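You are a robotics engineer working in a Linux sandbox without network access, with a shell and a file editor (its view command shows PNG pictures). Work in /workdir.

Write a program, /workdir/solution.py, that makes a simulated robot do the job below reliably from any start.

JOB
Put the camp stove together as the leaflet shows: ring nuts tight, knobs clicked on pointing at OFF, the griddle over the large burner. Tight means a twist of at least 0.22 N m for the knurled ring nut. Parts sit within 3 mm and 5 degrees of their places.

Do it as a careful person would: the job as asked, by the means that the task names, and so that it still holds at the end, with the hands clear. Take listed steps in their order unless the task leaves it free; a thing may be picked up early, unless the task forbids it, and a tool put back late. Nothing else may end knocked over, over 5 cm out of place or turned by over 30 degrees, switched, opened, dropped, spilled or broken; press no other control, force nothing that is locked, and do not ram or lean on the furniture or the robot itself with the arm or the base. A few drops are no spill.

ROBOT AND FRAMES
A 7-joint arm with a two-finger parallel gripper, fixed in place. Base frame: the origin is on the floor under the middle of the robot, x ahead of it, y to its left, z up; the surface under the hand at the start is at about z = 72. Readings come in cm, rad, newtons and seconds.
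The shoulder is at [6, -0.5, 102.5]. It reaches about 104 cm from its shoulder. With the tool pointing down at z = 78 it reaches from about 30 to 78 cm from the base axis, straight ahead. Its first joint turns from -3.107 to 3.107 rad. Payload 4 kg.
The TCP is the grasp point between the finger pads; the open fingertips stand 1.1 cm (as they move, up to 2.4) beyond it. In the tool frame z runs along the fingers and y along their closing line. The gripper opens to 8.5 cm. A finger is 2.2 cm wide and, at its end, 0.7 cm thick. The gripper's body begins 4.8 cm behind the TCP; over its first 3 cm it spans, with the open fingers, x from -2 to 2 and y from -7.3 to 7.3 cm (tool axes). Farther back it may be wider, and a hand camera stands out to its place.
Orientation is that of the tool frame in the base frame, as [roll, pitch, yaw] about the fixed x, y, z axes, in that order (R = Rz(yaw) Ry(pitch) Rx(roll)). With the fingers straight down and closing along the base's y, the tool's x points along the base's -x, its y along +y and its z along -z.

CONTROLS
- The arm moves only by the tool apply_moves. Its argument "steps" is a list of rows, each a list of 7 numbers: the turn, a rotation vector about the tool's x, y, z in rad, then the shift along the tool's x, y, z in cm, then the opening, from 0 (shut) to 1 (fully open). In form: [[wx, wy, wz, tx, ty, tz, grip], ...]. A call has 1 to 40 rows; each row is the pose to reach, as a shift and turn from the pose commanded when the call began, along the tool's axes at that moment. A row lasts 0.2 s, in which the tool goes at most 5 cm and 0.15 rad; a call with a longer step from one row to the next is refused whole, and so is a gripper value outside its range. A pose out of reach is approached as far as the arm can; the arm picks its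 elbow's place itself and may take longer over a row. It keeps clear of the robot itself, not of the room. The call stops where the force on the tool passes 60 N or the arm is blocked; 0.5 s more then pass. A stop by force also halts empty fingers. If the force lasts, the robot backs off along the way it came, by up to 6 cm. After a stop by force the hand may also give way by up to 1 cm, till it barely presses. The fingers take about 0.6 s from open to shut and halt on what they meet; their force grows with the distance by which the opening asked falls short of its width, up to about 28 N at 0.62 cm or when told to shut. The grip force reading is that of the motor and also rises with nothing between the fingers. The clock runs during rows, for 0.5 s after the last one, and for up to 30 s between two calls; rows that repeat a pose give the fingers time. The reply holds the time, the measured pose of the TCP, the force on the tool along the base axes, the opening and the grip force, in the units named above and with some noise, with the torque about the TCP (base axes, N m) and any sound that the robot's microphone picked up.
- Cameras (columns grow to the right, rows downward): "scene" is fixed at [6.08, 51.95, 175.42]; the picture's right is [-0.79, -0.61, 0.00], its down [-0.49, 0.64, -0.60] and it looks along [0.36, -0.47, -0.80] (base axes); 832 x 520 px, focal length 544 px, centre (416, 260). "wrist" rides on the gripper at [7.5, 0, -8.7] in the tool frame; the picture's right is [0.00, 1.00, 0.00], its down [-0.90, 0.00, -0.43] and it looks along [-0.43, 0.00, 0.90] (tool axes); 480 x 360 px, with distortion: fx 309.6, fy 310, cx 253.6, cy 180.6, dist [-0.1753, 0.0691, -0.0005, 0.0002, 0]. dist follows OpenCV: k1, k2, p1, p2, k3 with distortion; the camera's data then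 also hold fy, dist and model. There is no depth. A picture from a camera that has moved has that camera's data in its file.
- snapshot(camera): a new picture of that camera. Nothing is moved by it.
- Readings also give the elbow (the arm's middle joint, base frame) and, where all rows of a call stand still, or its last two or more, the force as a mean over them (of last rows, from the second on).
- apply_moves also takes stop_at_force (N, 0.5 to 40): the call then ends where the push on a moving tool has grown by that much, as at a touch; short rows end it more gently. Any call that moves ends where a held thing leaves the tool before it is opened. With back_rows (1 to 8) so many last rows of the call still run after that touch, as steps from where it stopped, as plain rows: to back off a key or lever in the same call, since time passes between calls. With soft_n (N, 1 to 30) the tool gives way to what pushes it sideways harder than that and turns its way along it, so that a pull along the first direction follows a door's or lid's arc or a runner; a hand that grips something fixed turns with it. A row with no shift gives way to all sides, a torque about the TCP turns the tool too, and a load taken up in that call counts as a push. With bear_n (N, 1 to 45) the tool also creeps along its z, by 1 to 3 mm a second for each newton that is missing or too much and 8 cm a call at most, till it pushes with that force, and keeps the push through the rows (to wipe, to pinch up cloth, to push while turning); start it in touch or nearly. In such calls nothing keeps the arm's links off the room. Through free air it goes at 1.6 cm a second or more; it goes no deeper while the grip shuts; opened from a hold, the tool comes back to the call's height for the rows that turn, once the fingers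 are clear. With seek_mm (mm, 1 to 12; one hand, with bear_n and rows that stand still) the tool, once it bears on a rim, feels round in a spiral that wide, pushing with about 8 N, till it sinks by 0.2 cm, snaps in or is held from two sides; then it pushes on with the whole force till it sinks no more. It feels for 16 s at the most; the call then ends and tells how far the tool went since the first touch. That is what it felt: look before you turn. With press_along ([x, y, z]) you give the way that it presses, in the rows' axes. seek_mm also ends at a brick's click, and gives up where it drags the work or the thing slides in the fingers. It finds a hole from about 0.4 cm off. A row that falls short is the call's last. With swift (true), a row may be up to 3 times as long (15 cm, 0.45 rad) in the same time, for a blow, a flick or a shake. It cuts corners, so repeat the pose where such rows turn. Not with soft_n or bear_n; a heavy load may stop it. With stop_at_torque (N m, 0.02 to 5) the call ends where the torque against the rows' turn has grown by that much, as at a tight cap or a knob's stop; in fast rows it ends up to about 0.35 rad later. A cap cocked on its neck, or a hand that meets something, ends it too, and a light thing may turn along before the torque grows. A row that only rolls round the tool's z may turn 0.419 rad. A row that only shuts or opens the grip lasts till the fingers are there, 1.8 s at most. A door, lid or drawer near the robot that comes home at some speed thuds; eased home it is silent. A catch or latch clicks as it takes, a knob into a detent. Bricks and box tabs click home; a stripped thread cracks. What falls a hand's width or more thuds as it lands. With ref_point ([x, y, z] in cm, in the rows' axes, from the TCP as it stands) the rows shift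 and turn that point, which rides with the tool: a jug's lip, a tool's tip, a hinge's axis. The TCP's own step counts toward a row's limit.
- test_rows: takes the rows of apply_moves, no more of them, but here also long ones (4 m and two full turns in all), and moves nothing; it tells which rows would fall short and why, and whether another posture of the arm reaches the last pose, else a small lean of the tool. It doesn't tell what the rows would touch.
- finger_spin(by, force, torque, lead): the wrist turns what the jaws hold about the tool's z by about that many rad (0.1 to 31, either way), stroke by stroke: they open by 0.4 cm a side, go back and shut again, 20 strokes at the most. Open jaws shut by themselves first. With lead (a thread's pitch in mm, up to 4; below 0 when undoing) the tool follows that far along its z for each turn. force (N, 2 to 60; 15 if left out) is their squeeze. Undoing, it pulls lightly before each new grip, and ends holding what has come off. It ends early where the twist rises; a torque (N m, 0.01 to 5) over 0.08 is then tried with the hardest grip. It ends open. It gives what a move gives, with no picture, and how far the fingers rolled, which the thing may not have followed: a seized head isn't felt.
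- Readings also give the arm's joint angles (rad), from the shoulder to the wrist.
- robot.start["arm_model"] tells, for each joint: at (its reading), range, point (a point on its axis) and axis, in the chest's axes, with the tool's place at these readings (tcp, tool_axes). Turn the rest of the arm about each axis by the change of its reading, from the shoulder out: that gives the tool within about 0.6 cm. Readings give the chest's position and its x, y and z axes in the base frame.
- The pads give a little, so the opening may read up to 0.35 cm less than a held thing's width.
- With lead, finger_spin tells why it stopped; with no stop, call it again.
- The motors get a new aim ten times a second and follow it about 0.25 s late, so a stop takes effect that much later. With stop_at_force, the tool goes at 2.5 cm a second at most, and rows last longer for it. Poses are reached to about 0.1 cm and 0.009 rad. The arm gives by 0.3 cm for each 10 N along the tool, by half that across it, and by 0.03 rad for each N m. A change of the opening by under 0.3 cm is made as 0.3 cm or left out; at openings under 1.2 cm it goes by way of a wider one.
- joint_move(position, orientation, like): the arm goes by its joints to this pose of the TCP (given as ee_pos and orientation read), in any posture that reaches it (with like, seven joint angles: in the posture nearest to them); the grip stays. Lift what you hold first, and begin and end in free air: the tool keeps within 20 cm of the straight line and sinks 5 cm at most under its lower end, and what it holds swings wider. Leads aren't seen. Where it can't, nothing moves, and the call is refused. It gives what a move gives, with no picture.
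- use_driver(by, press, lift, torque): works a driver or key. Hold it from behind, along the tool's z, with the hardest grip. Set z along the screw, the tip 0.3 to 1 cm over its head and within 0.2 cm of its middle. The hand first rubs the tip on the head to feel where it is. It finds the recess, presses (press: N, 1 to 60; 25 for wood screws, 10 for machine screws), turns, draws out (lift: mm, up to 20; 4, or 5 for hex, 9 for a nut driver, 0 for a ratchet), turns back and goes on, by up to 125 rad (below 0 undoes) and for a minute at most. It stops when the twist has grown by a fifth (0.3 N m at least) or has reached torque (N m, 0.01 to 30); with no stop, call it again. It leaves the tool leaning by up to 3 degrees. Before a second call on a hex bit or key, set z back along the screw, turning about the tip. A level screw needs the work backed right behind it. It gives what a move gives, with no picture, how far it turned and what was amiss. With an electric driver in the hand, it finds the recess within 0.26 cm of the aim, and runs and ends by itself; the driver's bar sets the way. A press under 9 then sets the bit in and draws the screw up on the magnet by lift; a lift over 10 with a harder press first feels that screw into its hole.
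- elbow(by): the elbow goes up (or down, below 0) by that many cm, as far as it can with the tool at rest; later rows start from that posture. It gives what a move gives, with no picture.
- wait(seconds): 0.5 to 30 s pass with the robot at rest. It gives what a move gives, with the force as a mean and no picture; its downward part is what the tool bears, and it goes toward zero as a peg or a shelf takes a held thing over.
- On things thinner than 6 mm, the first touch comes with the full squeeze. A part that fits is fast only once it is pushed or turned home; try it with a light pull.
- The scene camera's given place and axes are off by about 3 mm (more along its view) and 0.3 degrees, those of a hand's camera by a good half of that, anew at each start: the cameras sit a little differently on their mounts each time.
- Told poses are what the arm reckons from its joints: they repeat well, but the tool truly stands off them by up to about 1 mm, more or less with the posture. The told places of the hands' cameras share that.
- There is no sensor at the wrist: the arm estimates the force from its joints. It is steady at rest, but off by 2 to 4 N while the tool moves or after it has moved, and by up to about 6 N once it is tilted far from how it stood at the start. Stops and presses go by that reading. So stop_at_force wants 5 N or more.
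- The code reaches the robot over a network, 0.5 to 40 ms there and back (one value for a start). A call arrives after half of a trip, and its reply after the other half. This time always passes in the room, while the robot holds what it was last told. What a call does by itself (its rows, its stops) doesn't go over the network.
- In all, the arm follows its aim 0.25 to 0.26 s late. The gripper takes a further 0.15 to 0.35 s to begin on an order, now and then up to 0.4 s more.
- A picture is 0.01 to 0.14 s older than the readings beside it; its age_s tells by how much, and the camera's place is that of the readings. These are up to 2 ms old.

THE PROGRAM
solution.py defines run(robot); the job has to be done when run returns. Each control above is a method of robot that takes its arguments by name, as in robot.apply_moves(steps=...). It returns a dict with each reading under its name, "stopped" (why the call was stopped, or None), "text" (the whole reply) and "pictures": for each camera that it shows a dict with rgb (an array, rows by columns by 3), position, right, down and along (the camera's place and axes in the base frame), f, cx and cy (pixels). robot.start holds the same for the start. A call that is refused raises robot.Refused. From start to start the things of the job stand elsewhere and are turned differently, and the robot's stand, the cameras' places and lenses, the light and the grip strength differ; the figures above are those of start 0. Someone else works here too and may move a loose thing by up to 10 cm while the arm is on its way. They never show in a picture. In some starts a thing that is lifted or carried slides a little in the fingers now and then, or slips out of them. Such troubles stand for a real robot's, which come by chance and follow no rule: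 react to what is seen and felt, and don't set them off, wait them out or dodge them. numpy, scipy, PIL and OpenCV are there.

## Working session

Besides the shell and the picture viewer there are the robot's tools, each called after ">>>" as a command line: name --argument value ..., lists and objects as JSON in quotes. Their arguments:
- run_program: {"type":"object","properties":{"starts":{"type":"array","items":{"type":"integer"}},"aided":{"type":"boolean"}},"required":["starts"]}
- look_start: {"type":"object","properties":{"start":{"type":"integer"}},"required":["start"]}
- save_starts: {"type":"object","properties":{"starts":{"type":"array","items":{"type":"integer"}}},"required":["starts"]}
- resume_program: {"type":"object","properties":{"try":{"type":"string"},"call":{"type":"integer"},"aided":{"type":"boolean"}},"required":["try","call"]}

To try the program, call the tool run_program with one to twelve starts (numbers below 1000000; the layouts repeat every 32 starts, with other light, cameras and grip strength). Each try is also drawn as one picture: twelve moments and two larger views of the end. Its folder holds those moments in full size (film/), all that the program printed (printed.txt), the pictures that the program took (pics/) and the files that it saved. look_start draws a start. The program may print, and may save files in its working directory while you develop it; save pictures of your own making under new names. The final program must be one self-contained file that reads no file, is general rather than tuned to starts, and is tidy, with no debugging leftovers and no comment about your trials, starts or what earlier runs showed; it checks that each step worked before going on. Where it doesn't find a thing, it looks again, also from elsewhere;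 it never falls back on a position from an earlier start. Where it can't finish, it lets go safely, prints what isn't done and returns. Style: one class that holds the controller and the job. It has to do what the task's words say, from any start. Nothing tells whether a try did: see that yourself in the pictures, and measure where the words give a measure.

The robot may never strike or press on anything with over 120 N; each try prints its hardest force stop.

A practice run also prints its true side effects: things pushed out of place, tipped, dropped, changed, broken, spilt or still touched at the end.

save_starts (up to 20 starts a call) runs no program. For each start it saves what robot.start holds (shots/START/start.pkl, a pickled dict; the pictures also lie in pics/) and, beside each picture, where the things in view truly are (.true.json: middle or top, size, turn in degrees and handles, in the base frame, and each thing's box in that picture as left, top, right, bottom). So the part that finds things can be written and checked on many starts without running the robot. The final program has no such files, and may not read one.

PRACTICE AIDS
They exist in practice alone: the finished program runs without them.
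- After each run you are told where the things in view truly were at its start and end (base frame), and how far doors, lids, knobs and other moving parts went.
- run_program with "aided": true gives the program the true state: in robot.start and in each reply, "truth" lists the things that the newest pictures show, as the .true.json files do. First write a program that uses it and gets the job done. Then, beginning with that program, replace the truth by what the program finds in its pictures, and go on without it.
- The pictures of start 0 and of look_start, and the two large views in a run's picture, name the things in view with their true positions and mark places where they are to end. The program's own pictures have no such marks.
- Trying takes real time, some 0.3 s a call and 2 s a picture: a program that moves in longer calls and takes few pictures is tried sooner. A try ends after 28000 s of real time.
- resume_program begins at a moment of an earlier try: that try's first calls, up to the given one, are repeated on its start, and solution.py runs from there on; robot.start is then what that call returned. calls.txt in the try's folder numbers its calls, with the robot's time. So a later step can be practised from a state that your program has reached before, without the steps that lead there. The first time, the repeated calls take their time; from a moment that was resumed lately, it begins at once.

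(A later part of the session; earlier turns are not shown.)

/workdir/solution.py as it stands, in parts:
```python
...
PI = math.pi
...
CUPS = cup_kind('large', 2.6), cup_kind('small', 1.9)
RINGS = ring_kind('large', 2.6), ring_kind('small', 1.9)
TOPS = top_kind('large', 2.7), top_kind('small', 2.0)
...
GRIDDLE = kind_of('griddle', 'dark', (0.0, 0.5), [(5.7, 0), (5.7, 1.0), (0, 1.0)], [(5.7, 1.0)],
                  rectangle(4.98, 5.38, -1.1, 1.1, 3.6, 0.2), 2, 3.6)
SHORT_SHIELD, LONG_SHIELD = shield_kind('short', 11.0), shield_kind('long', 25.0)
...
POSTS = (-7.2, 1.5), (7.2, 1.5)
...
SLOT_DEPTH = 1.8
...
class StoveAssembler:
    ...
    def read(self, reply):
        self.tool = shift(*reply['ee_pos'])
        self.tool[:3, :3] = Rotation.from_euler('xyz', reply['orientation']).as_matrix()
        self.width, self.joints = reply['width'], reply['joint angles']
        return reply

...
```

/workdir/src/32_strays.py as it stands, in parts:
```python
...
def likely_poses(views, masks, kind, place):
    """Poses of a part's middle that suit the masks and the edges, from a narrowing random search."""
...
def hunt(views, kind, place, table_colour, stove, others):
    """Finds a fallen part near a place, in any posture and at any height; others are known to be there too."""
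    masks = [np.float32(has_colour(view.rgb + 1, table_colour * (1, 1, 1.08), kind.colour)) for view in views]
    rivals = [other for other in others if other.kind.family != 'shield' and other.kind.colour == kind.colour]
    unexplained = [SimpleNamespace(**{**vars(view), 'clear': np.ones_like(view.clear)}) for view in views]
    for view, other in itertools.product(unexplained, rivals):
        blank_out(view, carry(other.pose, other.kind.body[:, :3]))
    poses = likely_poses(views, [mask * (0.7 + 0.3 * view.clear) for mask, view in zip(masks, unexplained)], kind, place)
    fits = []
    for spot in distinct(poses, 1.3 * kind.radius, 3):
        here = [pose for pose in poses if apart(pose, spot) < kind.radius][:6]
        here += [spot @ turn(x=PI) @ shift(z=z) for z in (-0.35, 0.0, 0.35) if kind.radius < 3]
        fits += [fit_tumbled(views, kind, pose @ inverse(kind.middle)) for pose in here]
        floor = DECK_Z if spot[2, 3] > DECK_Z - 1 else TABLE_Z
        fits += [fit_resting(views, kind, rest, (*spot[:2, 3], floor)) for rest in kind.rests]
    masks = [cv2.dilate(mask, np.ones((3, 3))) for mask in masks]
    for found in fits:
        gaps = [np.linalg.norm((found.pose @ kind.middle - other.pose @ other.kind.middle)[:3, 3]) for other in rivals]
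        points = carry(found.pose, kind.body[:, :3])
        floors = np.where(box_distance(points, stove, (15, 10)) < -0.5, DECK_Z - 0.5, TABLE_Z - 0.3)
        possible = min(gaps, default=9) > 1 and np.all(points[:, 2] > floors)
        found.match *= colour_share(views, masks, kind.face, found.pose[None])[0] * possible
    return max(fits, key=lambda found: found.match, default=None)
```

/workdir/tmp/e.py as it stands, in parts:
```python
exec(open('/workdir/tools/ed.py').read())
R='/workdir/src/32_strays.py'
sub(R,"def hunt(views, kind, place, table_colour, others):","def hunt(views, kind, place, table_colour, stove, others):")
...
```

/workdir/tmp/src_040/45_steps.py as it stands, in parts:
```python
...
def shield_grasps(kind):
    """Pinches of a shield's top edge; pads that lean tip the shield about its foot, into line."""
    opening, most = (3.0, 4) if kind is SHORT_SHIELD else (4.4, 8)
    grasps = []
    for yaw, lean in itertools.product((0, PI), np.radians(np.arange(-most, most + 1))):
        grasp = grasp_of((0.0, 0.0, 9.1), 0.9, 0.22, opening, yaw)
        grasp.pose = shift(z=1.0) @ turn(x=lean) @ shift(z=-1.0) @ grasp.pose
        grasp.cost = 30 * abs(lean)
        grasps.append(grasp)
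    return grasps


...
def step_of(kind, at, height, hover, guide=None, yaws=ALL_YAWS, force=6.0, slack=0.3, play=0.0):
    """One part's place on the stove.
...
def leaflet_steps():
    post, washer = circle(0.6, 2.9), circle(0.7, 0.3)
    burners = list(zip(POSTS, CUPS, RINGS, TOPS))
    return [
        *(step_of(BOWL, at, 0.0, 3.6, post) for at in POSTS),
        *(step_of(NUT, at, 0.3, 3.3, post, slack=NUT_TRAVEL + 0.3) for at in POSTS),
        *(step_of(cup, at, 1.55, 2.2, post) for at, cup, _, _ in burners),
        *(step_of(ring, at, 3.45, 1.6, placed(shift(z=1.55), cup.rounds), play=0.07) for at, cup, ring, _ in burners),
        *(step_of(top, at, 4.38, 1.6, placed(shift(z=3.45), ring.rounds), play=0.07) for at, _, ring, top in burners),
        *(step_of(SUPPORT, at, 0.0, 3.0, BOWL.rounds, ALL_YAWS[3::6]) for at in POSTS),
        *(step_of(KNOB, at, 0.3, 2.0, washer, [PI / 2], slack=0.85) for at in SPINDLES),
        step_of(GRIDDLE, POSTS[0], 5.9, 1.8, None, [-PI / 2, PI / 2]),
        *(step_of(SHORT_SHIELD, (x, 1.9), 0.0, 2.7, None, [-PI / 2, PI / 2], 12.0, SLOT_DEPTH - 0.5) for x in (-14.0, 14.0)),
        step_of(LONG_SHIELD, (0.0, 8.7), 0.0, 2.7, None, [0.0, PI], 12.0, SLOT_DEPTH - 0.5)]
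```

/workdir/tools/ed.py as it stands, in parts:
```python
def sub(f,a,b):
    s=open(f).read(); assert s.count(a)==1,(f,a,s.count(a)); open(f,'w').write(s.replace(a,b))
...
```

```bash
cd /workdir; sed -n 400,800p src/50_job.py
```

```text
        if not doubtful and self.measure_shield(shield, shield.pose):
            return shield
        self.opening = FULL_OPENING
        self.find_rack(self.views_round(self.rack))
        return shield if self.measure_shield(shield, shield.pose) else None

    def measure_shield(self, shield, guess):
        """Measures a shield that stands near a pose, in two views in which its ends show; tells if it is there."""
        shield.pose, middle, outline = guess, carry(guess, 6 * UP), shield.kind.outline
        facing = min((wrap(yaw_of(guess) + side - azimuth_of(middle)) for side in (-PI / 2, PI / 2)), key=abs)
        facing += PI if abs(facing) < 1.0 and apart(guess, shift(*SHOULDER)) > 40 else 0.0
        shield.views = [self.look_at(middle, 20 + shield.kind.radius, 0.45, facing + side) for side in (-0.5, 0.5)]
        pose = ranked(shield.views, outline, poses_around(guess, (0, 2.0, 0.1), (1, 1.0, 0.1)))[0]
        found = fit(shield.views, outline, pose, (1, 0.3, 0.05, 0.02, 0, 0.01))
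        if found.match > 0.35:
            shield.pose = straightened(found.pose)
        return found.match > 0.35

    def confirm(self, part, view, wide=False):
        """Takes a part's pose from a close view, or forgets the part if it is not there.

        A wide view also shows what stands round the part.
        """
        if part is self.stray:
            return
        sightings = self.note_parts(view) if wide else []
        if part.kind.family == 'shield':
            found = fit([*part.views, view], part.kind.outline, part.pose, (0.1, 0.3, 0.02, 0.02, 0, 0.01), 4.0)
            if found.match < 0.3:
                raise RuntimeError(f'the {part.kind.name} is not where it was')
            part.pose = straightened(found.pose)
            return
        found = refine_part([view], part.kind, part.pose)
        if found.seen < 0.3:
            return
        rivals = [other for other in sightings if overlap(other, part) and other.kind is not part.kind
                  and other.match > found.match + 0.1]
        self.forget(part)
        if found.match < 0.3 or rivals:
            self.sightings += [other for other in sightings if overlap(other, part)]
            raise RuntimeError(f'the {part.kind.name} is not where it was')
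        if part.kind is KNOB and found.match + fit_pointer(view, found.pose).match < 1.15:
            self.lost = found.pose[:3, 3]
            raise RuntimeError('the knob does not stand upright')
        if part.kind.symmetry:
            period = 2 * PI / part.kind.symmetry
            found.pose = found.pose @ turn(z=period * round((yaw_of(part.pose) - yaw_of(found.pose)) / period))
        part.pose, part.weight = found.pose, 10.0
        self.sightings.append(part)

    # -------------------------------------------------------------- holding

    def approach(self, part, step):
        """Brings the open hand before a part, looking at it again on the way; returns the grasp."""
        try:
            grasp = self.plan(part, step)
        except RuntimeError:
            self.confirm(part, self.look_at(part.pose[:3, 3], 25.0, 0.0, 0.0))
            grasp = self.plan(part, step)
        for _ in range(3):
            self.opening = grasp.opening
            self.travel(backed(part.pose @ grasp.pose, [9.0])[0])
            self.confirm(part, self.look(), wide=True)
            grasp = self.plan(part, step)
            if alike(backed(part.pose @ grasp.pose, [9.0])[0], self.tool, 2.0, 0.3):
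                break
        self.move(backed(part.pose @ grasp.pose, [2.4])[0])
        self.confirm(part, self.look())
        return grasp

    def pick(self, part, step=None):
        """Takes a part up, with a grasp that suits its step if there is one."""
        self.failed.append(part.pose)
        self.lost = part.pose[:3, 3] if part is self.stray else self.lost
        grasp = self.approach(part, step)
        goal = self.failed[-1] = part.pose @ grasp.pose
        self.move(backed(goal, [2.1])[0])
        if part is not self.stray:
            self.forget(part)
        self.lost = part.pose[:3, 3]
        self.send(backed(goal, (1.7, 1.3, 0.9, 0.6, 0.35, 0.15, 0.0, 0.0)), stop_at_force=8.0)
        if not alike(self.tool, goal, 0.25, 0.04):
            raise RuntimeError(f'the fingers met something on their way to the {part.kind.name}')
        self.set_jaws(max(grasp.width - 0.8, 0.0))
        if not max(0.08, grasp.width - 0.4) < self.width < grasp.width + 0.35:
            raise RuntimeError(f'the fingers did not close on the {part.kind.name}')
        self.failed.pop()
        self.held = SimpleNamespace(kind=part.kind, pose=grasp.held, grasp=grasp, width=self.width, part=part)
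        if part.kind.family == 'shield':
            self.send(backed(self.aim, np.arange(1, 9) * 0.4))
        else:
            self.lift()

    def lift(self):
        """Takes the held part off its support and measures how it sits between the pads."""
        held, stray = self.held, self.held.part is self.stray
        outline = held.outline = held.kind.body if stray or held.kind is GRIDDLE else held.kind.outline
        if stray or held.kind is GRIDDLE or tilt_of(held.grasp.pose @ held.grasp.held) > 0.05:
            self.move(lifted(self.aim, [3.0])[0], 1.0)
            held.seen = self.fit_held(self.look(), held.pose, True)
            held.pose = held.seen.pose if held.seen.match > 0.4 else held.pose
            return
        view = self.look()
        guesses = [held.part.pose, *(self.tool @ turn(z=a) @ held.pose for a in np.linspace(-0.1, 0.1, 11))]
        found = fit([view], outline, ranked([view], outline, guesses)[0], (0.3, 0.3, 0.02, 0.01, 0.01, 0.1), 5.0)
        if found.match > 0.3 and found.seen > 0.15:
            held.pose = inverse(self.tool) @ found.pose
        held.seen = self.fit_held(view, held.pose)
        self.move(lifted(self.aim, [2.0])[0], 1.0)

    def holding(self):
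        return self.held is not None and self.width > max(0.5 * self.held.width, self.held.width - 0.4)

    def fit_held(self, view, pose, search=False):
        """Fits the held part, which can slide and turn between the pads; the pose is in the tool frame."""
        pads = shift(z=fingertip(self.width) - 0.6)
        outline, guess = placed(inverse(pads) @ pose, self.held.outline), self.tool @ pads
        if search:
            spans = (0, 0.9, 0.1), (1, 0.12, 0.12), (2, 0.9, 0.15), (4, 0.2, 0.05)
            guess = ranked([view], outline, poses_around(guess, *spans))[0]
        found = fit([view], outline, guess, (0.2, 0.08, 0.2, 0.03, 0.05, 0.01))
        found.pose = inverse(self.tool) @ found.pose @ inverse(pads) @ pose
        return found

    def check_hold(self, view):
        """Makes sure that the part is still held, and measures it anew if it has slid."""
        held = self.held
        if not self.holding():
            raise RuntimeError(f'the {held.kind.name} has slipped out')
        if held.kind.family == 'shield':
            return
        seen = held.seen
        found = max((self.fit_held(view, seen.pose, search) for search in (False, True)), key=lambda f: f.match)
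        before, now = (project(view, carry(self.tool @ pose, held.outline[:, :3]))
                       for pose in (seen.pose, found.pose))
        trusted = found.match > max(0.35, 0.6 * seen.match) and found.seen > 0.15
        if trusted and np.linalg.norm(now - before, axis=1).mean() > 2.5:
            held.pose, held.seen = found.pose @ inverse(seen.pose) @ held.pose, found
        if tilt_of(inverse(held.grasp.held) @ held.pose) > MOST_SAG:
            raise RuntimeError(f'the {held.kind.name} has turned in the fingers')
        if held.kind is KNOB:
            found = fit_pointer(view, self.tool @ held.pose)
            if found.match > 0.6:
                held.pose = held.pose @ turn(z=yaw_of(inverse(self.tool @ held.pose) @ found.pose))

    def let_go(self):
        """Opens the fingers round the held part, and returns the pose in which it is left."""
        pose, opening, self.held = self.tool @ self.held.pose, self.held.grasp.opening, None
        self.set_jaws(opening)
        return pose

    def set_down(self):
        """Puts a shield back, and another part on a free patch of the table, as upright as the hand can get it."""
        held = self.held
        shield = held.kind.family == 'shield'
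        goal = held.part.pose @ inverse(held.pose) if shield else self.plan_rest()
        self.travel(lifted(goal, [3.5])[0])
        for aside in (0.0, 0.25, -0.25, 0.5, -0.5, 0.0) if shield else (0.0,):
            self.move(lifted(goal @ shift(y=aside), [3.5])[0])
            if self.press_down(goal @ shift(y=aside), 6.0, 0.2)[0] < SLOT_DEPTH - 0.3:
                break
        self.lost = self.let_go()[:3, 3]
        self.move(backed(self.aim, [6.0])[0], 2.0)

    def plan_rest(self):
        """The tool pose for set_down; a part that is held by its faces stays on its side."""
        held, solids = self.held, self.solids()
        upright = inverse(held.pose)
        axis = np.cross(upright[:3, 2], -UP)
        axis /= np.linalg.norm(axis) + 1e-9
        tilts, yaws = (grid.ravel() for grid in np.meshgrid(np.radians(np.arange(0, 91, 5)), ALL_YAWS))
        poses = np.array([turn(z=yaw) @ turn(*axis * tilt) @ upright for tilt, yaw in zip(tilts, yaws)])
        touch = lowest(poses, part_spheres(held.kind, held.pose))
        drops = np.maximum(touch + 0.15 - lowest(poses, hand_spheres(held.grasp.opening)), 0)
        poses[:, 2, 3] += drops - touch
        spots = [shift(*around_arm(radius, azimuth, TABLE_Z))
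                 for radius in np.arange(44, 73, 4) for azimuth in np.arange(-1.3, 1.31, 0.08)]
        probe = np.array([[0.0, 0.0, 1.0, held.kind.radius + 3.0 * (tilt_of(upright) < 2.3)]])
        spots = [spot for spot in spots if inside(self.table, spot[:3, 3]) > 10 and clearance(spot, probe, solids) > 3]
        best, least = None, np.inf
        for rank, spot in enumerate(sorted(spots, key=lambda spot: apart(spot, self.tool))[::2]):
            costs = pose_costs(spot @ poses, held.grasp.opening, near(solids, spot), TABLE_Z)
            costs += 6 * np.abs(tilts - PI / 2 * abs(upright[2, 1])) + drops + 0.03 * apart(spot, self.tool)
            if costs.min() < least:
                best, least = spot @ poses[costs.argmin()], costs.min()
            if least < 1.5 + rank / 2:
                break
        if best is None:
            raise RuntimeError(f'there is no room to put the {held.kind.name} down')
        return best

    # -------------------------------------------------------------- fitting

    def follow_stove(self, step, view):
        """The seat of a step as a view shows it."""
        kind = self.held.kind
        view = copy_of(view)
        if kind is not SUPPORT and kind.family != 'shield':
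            shape = np.vstack([circle(kind.radius, z)[:, :3] for z in (0, kind.height)])
            blank_out(view, carry(self.tool @ self.held.pose, shape))
        if fit([view], STOVE_SHELL, self.stove, (0.1, 0.1, 0.02, 0, 0, 0.005)).match < 0.22:
            self.find_stove(self.views_round(self.stove))
            raise RuntimeError('the stove is not where it was')
        seat = self.stove @ step.seat
        if step.guide is not None:
            found = fit([view], step.guide, seat, (0.1, 0.1, 0, 0, 0, 0), 4.0)
            if found.match > 0.5 and found.seen > 0.5:
                inward = (seat - found.pose)[:3, 3]
                return shift(*inward * min(1.0, step.play / (np.linalg.norm(inward) + 1e-9))) @ found.pose
        return seat

    def put_on(self, step):
        """Carries the held part over its place and lowers it home."""
        kind, grasp, part = step.kind, self.held.grasp, self.held.part
        seat = self.stove @ step.seat
        poses, costs = self.placings(step, seat, self.held.pose, grasp.opening)
        if np.isinf(costs.min()):
            raise RuntimeError(f'the {kind.name} cannot be put on as it is held')
        spin = turn(z=step.yaws[np.argmin(costs + 0.05 * np.abs(roll_of(poses) - roll_of(self.tool)))])
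        goal = seat @ spin @ inverse(self.held.pose)
        aside = goal[:3, 0] * (1, 1, 0) * (0.0 if step.guide is None or kind is SUPPORT else -0.9 * kind.radius)
        self.travel(lifted(shift(*aside) @ goal, [8.0])[0])
        view = self.look()
        self.check_hold(view)
        seat = self.follow_stove(step, view) @ spin
        self.lower(step, seat)
        if kind is KNOB:
            self.point_knob(seat)
        self.lost = self.let_go()[:3, 3]
        if kind is NUT:
            self.tighten(seat, NUT_TRAVEL)
        elif kind is KNOB:
            self.click_on(seat)
        self.move(backed(self.aim, [6.0])[0], 2.0)
        if kind is not NUT and not self.sits_at(step, seat, part):
            raise RuntimeError(f'the {kind.name} is not in its place')
        part.pose = seat

    def lower(self, step, seat):
        """Lowers the held part till it rests on its seat; where it catches, tries again close by."""
        for offset in SEARCH_OFFSETS:
            for _ in range(3):
                hover = lifted(seat @ shift(*offset) @ inverse(self.held.pose), [step.hover])[0]
                self.move(hover)
                self.check_hold(self.look())
                goal = seat @ shift(*offset) @ inverse(self.held.pose)
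                if alike(lifted(goal, [step.hover])[0], hover, 0.1, 0.03):
                    break
            self.move(lifted(goal, [step.hover])[0])
            if self.press_down(goal, step.force)[0] < step.slack:
                return
            self.move(lifted(self.aim, [0.5])[0], 1.0)
        raise RuntimeError(f'the {step.kind.name} does not go home')

    def point_knob(self, seat):
        """Slides the held knob down its spindle and turns it till it points as it should."""
        self.press_down(shift(z=(seat - self.aim @ self.held.pose)[2, 3]) @ self.aim, 20.0, -0.15)
        for _ in range(3):
            self.check_hold(self.look())
            error = wrap(yaw_of(seat) - yaw_of(self.tool @ self.held.pose))
            if abs(error) < 0.02:
                return
            self.move(self.aim @ self.held.pose @ turn(z=error) @ inverse(self.held.pose))

    def click_on(self, seat):
        """Presses a knob that sits on its spindle till it clicks, with the lowest edge of the shut fingertips."""
        self.move(lifted(self.aim, [3.0])[0], 1.0)
        self.set_jaws(0.0)
        edge = np.array([1.1 * np.clip(-10 * self.aim[2, 0], -1, 1), 0.0, fingertip(0.0)])
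        goal = shift(*carry(seat, KNOB.height * UP) - carry(self.aim, edge)) @ self.aim
        for force in (28.0, 36.0):
            self.move(lifted(goal, [0.8])[0], 1.0)
            if 'snap' in str(self.press_down(goal, force, force / 15)[1].get('heard')):
                return
        raise RuntimeError('the knob does not click on')

    def spin(self, **options):
        """Turns the nut with the fingers; returns how far that takes it down, and whether it came tight."""
        reply = self.read(self.robot.finger_spin(lead=math.copysign(NUT_LEAD, options['by']), **options))
        self.aim = self.tool
        if self.width < 2 * NUT.radius + 0.5:
            self.set_jaws(self.opening)
        return abs(reply['fingers rolled']) * NUT_LEAD / (20 * PI), 'torque asked' in (reply['stopped'] or '')

    def tighten(self, seat, height):
        """Runs a nut down its post from a height till it is tight.

        Each turn starts with the wrist at one end of its best half turn. A nut that should be down
        is first eased, since the twist is felt only as it rises; one that jams on the way is undone.
        """
        self.opening, tight = 2 * NUT.radius + 1.4, False
        for _ in range(8):
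            upright = tool_pose(azimuth_of(seat[:3, 3]) + math.copysign(PI / 2, self.joints[6]))
            level = max(height, 0.0) + WALLS['nut'][0] + fingertip(2 * NUT.radius)
            self.travel(shift(*seat[:3, 3]) @ shift(z=level) @ upright)
            if height < 0.05:
                self.spin(by=-1.5, force=40.0)
            way, tight = self.spin(by=11.0, force=20.0, torque=NUT_TORQUE)
            height -= way
            if tight:
                break
        if tight and height > 0.3:
            self.spin(by=-min((NUT_TRAVEL - height) / NUT_LEAD * 20 * PI + 3.0, 31.0), force=30.0)
        if not tight or height > 0.3:
            raise RuntimeError('the ring nut does not come tight')

    def sits_at(self, step, seat, part):
        """Looks whether the part that was let go sits in its place."""
        if step.kind.family == 'shield':
            return self.measure_shield(part, seat) and in_place(step, seat, part.pose)
        views = []
        for roll in (None, -1.3, 1.3):
            views.append(self.look() if roll is None else self.look_at(seat[:3, 3], 20.0, 0.4, roll))
            if step.kind is KNOB:
                found, least = fit_pointer(views[-1], seat), 0.5
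            else:
                found, least = fit(views, step.kind.outline, seat, (0.15, 0.15, 0.1, 0.02, 0.02, 0.1), 5.0), 0.35
            if found.match > least and alike(found.pose, seat, 0.27, 0.08):
                return True
        return False

    # -------------------------------------------------------------- the whole job

    def recover(self):
        """Gets the hand empty and clear after a mishap."""
        if self.holding():
            self.move(lifted(self.aim, [3.0])[0], 1.0)
            self.set_down()
            return
        if self.held is not None:
            self.lost, self.held = (self.tool @ self.held.pose)[:3, 3], None
        elif self.opening < self.width:
            self.set_jaws(self.width + 1.4)
        if self.tool[2, 3] < CLEAR_Z:
            self.move(backed(self.aim, [4.0])[0], 2.0)

    def work_on(self, step, part):
        """Does what a part needs next, and tells whether it is fitted then; a fallen one is first stood up."""
        seat = self.stove @ step.seat
        if step.kind is NUT and apart(part.pose, seat) < 0.5 and tilt_of(part.pose) < 0.2:
            self.lost = seat[:3, 3]
            self.tighten(seat, min(part.pose[2, 3] - seat[2, 3], NUT_TRAVEL))
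            self.move(backed(self.aim, [6.0])[0], 2.0)
        elif step.kind is KNOB or not in_place(step, seat, part.pose):
            if part is self.stray:
                self.pick(part)
                self.set_down()
                return False
            self.pick(part, step)
            self.put_on(step)
        return True

    def fit_part(self, step):
        """Tries a step till its part is in place."""
        self.failed, self.lost, trouble = [], None, None
        for _ in range(ATTEMPTS):
            try:
                if trouble is not None:
                    self.recover()
                    trouble = None
                part = self.find_shield(step) if step.kind.family == 'shield' else self.find(step.kind)
                if part is None:
                    trouble = f'no {step.kind.name} was found'
                    break
                if self.work_on(step, part):
                    self.forget(part)
                    self.shields = [other for other in self.shields if other is not part]
                    self.fitted.append(part)
                    return
            except (RuntimeError, self.robot.Refused) as error:
                trouble = error
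        raise RuntimeError(trouble or f'the {step.kind.name} does not stay upright')

    def run(self):
        steps = leaflet_steps()
        try:
            self.survey()
            while steps:
                self.fit_part(steps[0])
                steps.pop(0)
        except (RuntimeError, self.robot.Refused) as trouble:
            print(f'Stopped, because {trouble}. Not fitted:', ', '.join(step.kind.name for step in steps))
            with contextlib.suppress(RuntimeError, self.robot.Refused):
                self.recover()
        with contextlib.suppress(RuntimeError, self.robot.Refused):
            self.move(lifted(self.aim, [max(0.0, 108.0 - self.aim[2, 3])])[0])


def run(robot):
    StoveAssembler(robot).run()
```

```bash
cd /workdir; cp -r src tmp/src_042; sed -i 's/grasp_of((0.0, 0.0, 9.1), 0.9, 0.22, opening, yaw)/grasp_of((0.0, 0.0, 8.7), 0.9, 0.22, opening, yaw)/' src/45_steps.py; grep -n "8.7), 0.9" src/45_steps.py; python3 tools/build.py final; awk 'length>120{print FILENAME": "FNR": "length}' solution.py; python3 -m pyflakes solution.py 2>&1 | head; python3 - <<'E'
import ast,re
src=open('solution.py').read()
t=ast.parse(src)
names=[]
for n in t.body:
    if isinstance(n,(ast.FunctionDef,ast.ClassDef)): names.append(n.name)
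    if isinstance(n,ast.Assign):
        for tg in n.targets:
            names+= [x.id for x in ast.walk(tg) if isinstance(x,ast.Name)]
    if isinstance(n,ast.ClassDef):
        names+=[m.name for m in n.body if isinstance(m,ast.FunctionDef)]
for nm in names:
    c=len(re.findall(r'\b'+nm+r'\b',src))
    if c<2: print('unused',nm)
E
cat tools/dbg.py
```

```text
42:        grasp = grasp_of((0.0, 0.0, 8.7), 0.9, 0.22, opening, yaw)
solution.py: 588: 121
solution.py: 1034: 125
python3.13: No module named pyflakes
unused __init__


# ================================================================== PRACTICE WRAPPER (not in the final file)
import pickle as _pk, time as _tm, io as _io, sys as _sys, base64 as _b64, traceback as _tb
np.set_printoptions(precision=2, suppress=True, linewidth=200)
_KINDS = {k.name: k for k in ROUND_KINDS + [SHORT_SHIELD, LONG_SHIELD]}
_G = SimpleNamespace(n=0, t=0.0, meta={}, job=None, truth=[], stack=[], fits=[])
_RESUME = None
_SKIP = False
class _P(_pk.Pickler):
    def persistent_id(self, o):
        return o.name if isinstance(o, SimpleNamespace) and any(o is k for k in _KINDS.values()) else None
class _U(_pk.Unpickler):
    def persistent_load(self, n): return _KINDS[n]
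def _strip(p): return SimpleNamespace(**{k: v for k, v in vars(p).items() if k != 'views'})
def _state(j):
    d = {k: v for k, v in vars(j).items() if k not in ('robot', 'steps', 'survey', 'hints')}
    d['shields'], d['fitted'] = ([_strip(p) for p in d[k]] for k in ('shields', 'fitted'))
    if j.held is not None: d['held'] = SimpleNamespace(**{**vars(j.held), 'part': _strip(j.held.part)})
    b = _io.BytesIO(); _P(b).dump(d); return b.getvalue()
_LOG = open('log.txt', 'w', buffering=1); _SHORT = []
def _log(*a):
    print(f'[{_G.n:4d} {_G.t:6.1f}]', *a, file=_LOG)
    if a[0] in ('MISHAP in', 'CRASH', 'SKIP', 'REFUSED'): _SHORT.append(f'{_G.n} s{len(_G.job.fitted)} ' + ' '.join(map(str, a[:4]))[:110])
def _d(a, b):
    m = inverse(a) @ b
    return f'{m[:3,3]} {np.degrees(rotvec_of(m)).round(1)}'
class _Robot:
    def __init__(s, r): s.r = r; s.start = r.start; s.Refused = r.Refused
    def __getattr__(s, name):
        f = getattr(s.r, name)
        def call(**kw):
            try: r = f(**kw)
            except s.r.Refused as e:
                _log('REFUSED', name, str(e)[:200]); raise
            _G.n += 1; _G.t = r.get('time', _G.t)
            if name == 'snapshot':
                j = _G.job; _G.truth = r.get('truth') or []
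                _G.meta[_G.n] = dict(tool=j.tool, width=j.width, mount=j.mount, where='/'.join(_G.stack), truth=_G.truth, state=_state(j) if j.leaflet is not None else None)
            else:
                st = r.get('stopped'); _G.last = r
                _G.meta.setdefault('calls', []).append((_G.n, name, '/'.join(_G.stack), r.get('ee_pos'), r.get('orientation'), r.get('joint angles'), r.get('ft_force'), st))
                if st and 'left the tool' in st: _log('SLIP', _G.job.held and _G.job.held.kind.name, 'tool', r['ee_pos'], 'since grip %.1f' % (_G.t - _G.grip[0]), 'moved', np.array(r['ee_pos']) - _G.grip[1])
                if _G.job.held is None: _G.grip = _G.t, np.array(r['ee_pos'])
                if st and 'as much as was asked' not in st: _log('STOP', name, st[:260], 'w', r.get('width'), 'F', r.get('ft_force'))
                if r.get('heard'): _log('HEARD', r['heard'], '/'.join(_G.stack))
                if any('out of reach' in k for k in r): _log('OUT OF REACH', '/'.join(_G.stack), r['ee_pos'], r['joint angles'])
                if name in ('elbow', 'joint_move'): _log('  ' + name, _G.meta['calls'][-2:][0][5], r['joint angles'], np.array(r['ee_pos']) - _G.meta['calls'][-2:][0][3])
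                if name == 'finger_spin': _log('spin', r.get('fingers rolled'), r['ee_pos'], r['torque'], 'w', r['width'], 'q', r['joint angles'])
            return r
        return call
def _true(kind, pose):
    key = {'ring nut': 'nut', 'griddle': 'griddle'}.get(kind.name, kind.name)
    c = [t for t in _G.truth if key in t['name']]
    if not c: return ''
    t = min(c, key=lambda t: np.hypot(*(np.array(t['centre'][:2]) - pose[:2, 3])))
    return f"TRUE d{np.array(t['centre'])-carry(pose, UP*kind.height/2)} tilt {t['tilt']} yaw {t['yaw']}/{math.degrees(yaw_of(pose)):.0f}"
_fit = fit
def fit(views, outline, pose, *a, **k):
    f = _fit(views, outline, pose, *a, **k); f.start = pose; _G.fits.append(f); return f
def _fs(f): return f'm{f.match:.2f} s{f.seen:.2f} {_d(f.start, f.pose)}'
def _wrap(name, after=None):
    f = getattr(StoveAssembler, name, None)
    if f is None: return
    def g(self, *a, **k):
        _G.stack.append(name); n0 = len(_G.fits); t0 = _tm.process_time()
        before = SimpleNamespace(held=None if self.held is None else self.held.pose, arg=getattr(a[0], 'pose', None) if a else None)
        try: r = f(self, *a, **k)
        except RuntimeError as e:
            if not getattr(e, 'told', 0): _log('MISHAP in', '/'.join(_G.stack), ':', e, '|', [_fs(x) for x in _G.fits[n0:][-2:]]); _log('   last', _G.last.get('stopped'), 'F', _G.last.get('ft_force'), 'T', _G.last.get('torque'), 'w', self.width, 'miss', _d(_G.goal, self.tool), 'q', self.joints); e.told = 1
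            raise
        finally: _G.stack.pop()
        if after: after(self, a, r, _G.fits[n0:], before, _tm.process_time() - t0)
        return r
    setattr(StoveAssembler, name, g)
def _pol(p): v = to_polar(p); return f'r{v[0]:.0f} az{math.degrees(v[1]):.0f} roll{v[3]:.2f} lean{np.degrees(v[4:]).round()}'
def _survey(j, a, r, F, b, dt):
    _log('survey cpu %.0f' % dt, 'stove', j.stove[:3, 3], round(math.degrees(yaw_of(j.stove)), 1), 'mount', _d(np.eye(4), j.mount), 'rack', j.rack[:2, 3], round(math.degrees(yaw_of(j.rack))), 'leaflet', j.leaflet[:2, 3], round(math.degrees(yaw_of(j.leaflet))))
    L = j.loose_parts(); _log('   ', len(L), [(p.kind.name, *p.pose[:2, 3].round(1).tolist()) for p in L])
_wrap('survey', _survey)
for _n in ('find_stove', 'find_rack', 'find_leaflet'): _wrap(_n, lambda j, a, r, F, b, dt, n=_n: _log(n, np.array([f.match * f.seen ** .5 for f in F[:8]])))
_agree = agreement
def agreement(views, outline, poses, blur):
    r = _agree(views, outline, poses, blur)
    if len(poses) == 169 and _G.stack[-1:] == ['find_rack']: _log('  gap %.2f' % (r.max() / len(views)))
    return r
_wrap('calibrate', lambda j, a, r, F, b, dt: _log('calibrate', [round(f.match, 2) for f in F[-3:]]))
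_wrap('plan', lambda j, a, r, F, b, dt: _log('  plan', _pol(a[0].pose @ r.pose), 'room %.2f' % clearance(a[0].pose @ r.pose, hand_spheres(r.opening), j.solids([a[0]])), 'cpu %.1f' % dt))
_wrap('confirm', lambda j, a, r, F, b, dt: F and _log('  confirm', f'm{max(f.match for f in F[-5:]):.2f} s{F[-1].seen:.2f}', _d(b.arg, a[0].pose), _true(a[0].kind, a[0].pose)))
_wrap('measure_shield', lambda j, a, r, F, b, dt: _log('  shield', _pol(j.tool), _fs(F[-1]), _d(a[1], a[0].pose), _true(a[0].kind, a[0].pose)))
_wrap('pick', lambda j, a, r, F, b, dt: _log('  picked w', j.width, [round(f.match, 2) for f in F[-2:]], 'vs plan', _d(j.held.grasp.held, j.held.pose), 'free', _d(j.held.pose, getattr(j.held, 'seen', j.held).pose)))
_wrap('check_hold', lambda j, a, r, F, b, dt: _log('  hold', 'SLID' if not alike(j.held.pose, b.held, 1e-3, 1) else '', ' | '.join(f'm{f.match:.2f}'  for f in F), _d(b.held, j.held.pose) if j.held.pose is not b.held else '', 'w', j.width, _true(j.held.kind, j.tool @ j.held.pose)))
_wrap('follow_stove', lambda j, a, r, F, b, dt: _log('  follow', _pol(j.tool), ' | '.join(_fs(f) for f in F[-2:])))
_wrap('press_down', lambda j, a, r, F, b, dt: _log('  press', a[1], 'gap %.2f' % r[0], 'xy', (j.tool - a[0])[:2, 3], 'stopped' if r[1]['stopped'] else 'no stop', r[1]['ft_force']))
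_wrap('point_knob', lambda j, a, r, F, b, dt: _log('  knob error %.1f' % math.degrees(wrap(yaw_of(a[0]) - yaw_of(j.tool @ j.held.pose))), 'm%.2f' % F[-1].match))
_wrap('sits_at', lambda j, a, r, F, b, dt: _log('  seat', r, ' | '.join(_fs(f) for f in F[-3:]), _true(a[0].kind, a[1])))
_hunt = hunt
def hunt(views, kind, *a):
    f = _hunt(views, kind, *a)
    _log('  stray hunt', kind.name, f and 'm%.2f t%.0f %s' % (f.match, math.degrees(tilt_of(f.pose)), (f.pose @ kind.middle)[:3, 3]), f and _true(kind, f.pose)); return f
_wrap('plan_rest', lambda j, a, r, F, b, dt: _log('  rest', _pol(r), 'part tilt %.0f' % math.degrees(tilt_of(r @ j.held.pose)), 'cpu %.1f' % dt))
for _n in ('put_on', 'tighten', 'recover', 'find', 'look_at', 'sweep', 'set_down', 'find_stray', 'find_shield', 'unwind', 'lower', 'click_on'): _wrap(_n)
_send = StoveAssembler.send
def _sd(self, poses, **k): _G.goal = poses[-1]; return _send(self, poses, **k)
StoveAssembler.send = _sd
_fit_part = StoveAssembler.fit_part
def _fp(self, step):
    _log('STEP', len(self.fitted), step.kind.name)
    _G.meta[f'step{len(self.fitted)}'] = (_G.n, _state(self)); _pk.dump(_G.meta, open('meta.pkl', 'wb'))
    try: return _fit_part(self, step)
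    except RuntimeError as e:
        if not _SKIP: raise
        _log('SKIP', step.kind.name, e); self.fitted.append(SimpleNamespace(kind=step.kind, pose=self.stove @ step.seat))
StoveAssembler.fit_part = _fp
def run(robot):
    j = _G.job = StoveAssembler(_Robot(robot))
    if _RESUME:
        _G.n = _RESUME[0]; vars(j).update(_U(_io.BytesIO(_b64.b64decode(_RESUME[1]))).load())
        j.survey = lambda: None; j.read(robot.start); j.aim = j.tool
        global leaflet_steps
        rest = leaflet_steps()[len(j.fitted):][:_RESUME[2]]; leaflet_steps = lambda: rest
    try: j.run()
    except Exception: _log('CRASH', _tb.format_exc()[-90:]); _tb.print_exc(file=_LOG)
    _log('END fitted', len(j.fitted), 'cpu %.0f' % _tm.process_time())
    print(*_SHORT[:5], f'fitted {len(j.fitted)}, {len(_SHORT)} notes', sep='\n')
    _pk.dump(_G.meta, open('meta.pkl', 'wb'))
```

```bash
cd /workdir; python3 - <<'E'
exec(open('tools/ed.py').read())
sub('/workdir/src/32_strays.py' if False else [f for f in __import__('glob').glob('/workdir/src/*.py') if '32_' in f][0], "xx", "xx") if False else None
import re
p='/workdir/src/32_strays.py'; s=open(p).read()
a="""    poses = likely_poses(views, [mask * (0.7 + 0.3 * view.clear) for mask, view in zip(masks, unexplained)], kind, place)
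"""
b="""    weighted = [mask * (0.7 + 0.3 * view.clear) for mask, view in zip(masks, unexplained)]
    poses = likely_poses(views, weighted, kind, place)
"""
assert a in s; open(p,'w').write(s.replace(a,b))
p='/workdir/src/45_steps.py'; s=open(p).read()
a=s[s.index("        *(step_of(SHORT_SHIELD"):]
b="""        *(step_of(SHORT_SHIELD, (x, 1.9), 0.0, 2.7, None, crosswise, **slotted) for x in (-14.0, 14.0)),
        step_of(LONG_SHIELD, (0.0, 8.7), 0.0, 2.7, None, [0.0, PI], **slotted)]


"""
s=s.replace(a,b).replace("step_of(GRIDDLE, POSTS[0], 5.9, 1.8, None, [-PI / 2, PI / 2])","step_of(GRIDDLE, POSTS[0], 5.9, 1.8, None, crosswise)")
s=s.replace("""    burners = list(zip(POSTS, CUPS, RINGS, TOPS))
""","""    burners = list(zip(POSTS, CUPS, RINGS, TOPS))
    crosswise, slotted = [-PI / 2, PI / 2], {'force': 12.0, 'slack': SLOT_DEPTH - 0.5}
""")
open(p,'w').write(s)
E
python3 tools/build.py final; awk 'length>120{print FILENAME": "FNR": "length}' solution.py; sed -n 1018,1042p solution.py; python3 tools/build.py dbg; python3 -c "
import solution as s
print(len(s.leaflet_steps()))"; rm -f log.txt; rm -rf __pycache__; ls
```

```text
    """
    return SimpleNamespace(kind=kind, seat=shift(*at, height), hover=hover, yaws=yaws, force=force, slack=slack,
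                           play=play, guide=None if guide is None else placed(shift(z=-height), guide))


def leaflet_steps():
    post, washer = circle(0.6, 2.9), circle(0.7, 0.3)
    burners = list(zip(POSTS, CUPS, RINGS, TOPS))
    crosswise, slotted = [-PI / 2, PI / 2], {'force': 12.0, 'slack': SLOT_DEPTH - 0.5}
    return [
        *(step_of(BOWL, at, 0.0, 3.6, post) for at in POSTS),
        *(step_of(NUT, at, 0.3, 3.3, post, slack=NUT_TRAVEL + 0.3) for at in POSTS),
        *(step_of(cup, at, 1.55, 2.2, post) for at, cup, _, _ in burners),
        *(step_of(ring, at, 3.45, 1.6, placed(shift(z=1.55), cup.rounds), play=0.07) for at, cup, ring, _ in burners),
        *(step_of(top, at, 4.38, 1.6, placed(shift(z=3.45), ring.rounds), play=0.07) for at, _, ring, top in burners),
        *(step_of(SUPPORT, at, 0.0, 3.0, BOWL.rounds, ALL_YAWS[3::6]) for at in POSTS),
        *(step_of(KNOB, at, 0.3, 2.0, washer, [PI / 2], slack=0.85) for at in SPINDLES),
        step_of(GRIDDLE, POSTS[0], 5.9, 1.8, None, crosswise),
        *(step_of(SHORT_SHIELD, (x, 1.9), 0.0, 2.7, None, crosswise, **slotted) for x in (-14.0, 14.0)),
        step_of(LONG_SHIELD, (0.0, 8.7), 0.0, 2.7, None, [0.0, PI], **slotted)]


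# ------------------------------------------------------------------ the job

STOVE_MARKS = np.vstack([STOVE_POSTS, STOVE_WASHERS, STOVE_ARROWS])
18
pics
runs
shots
solution.py
src
start0
tmp
tools
```

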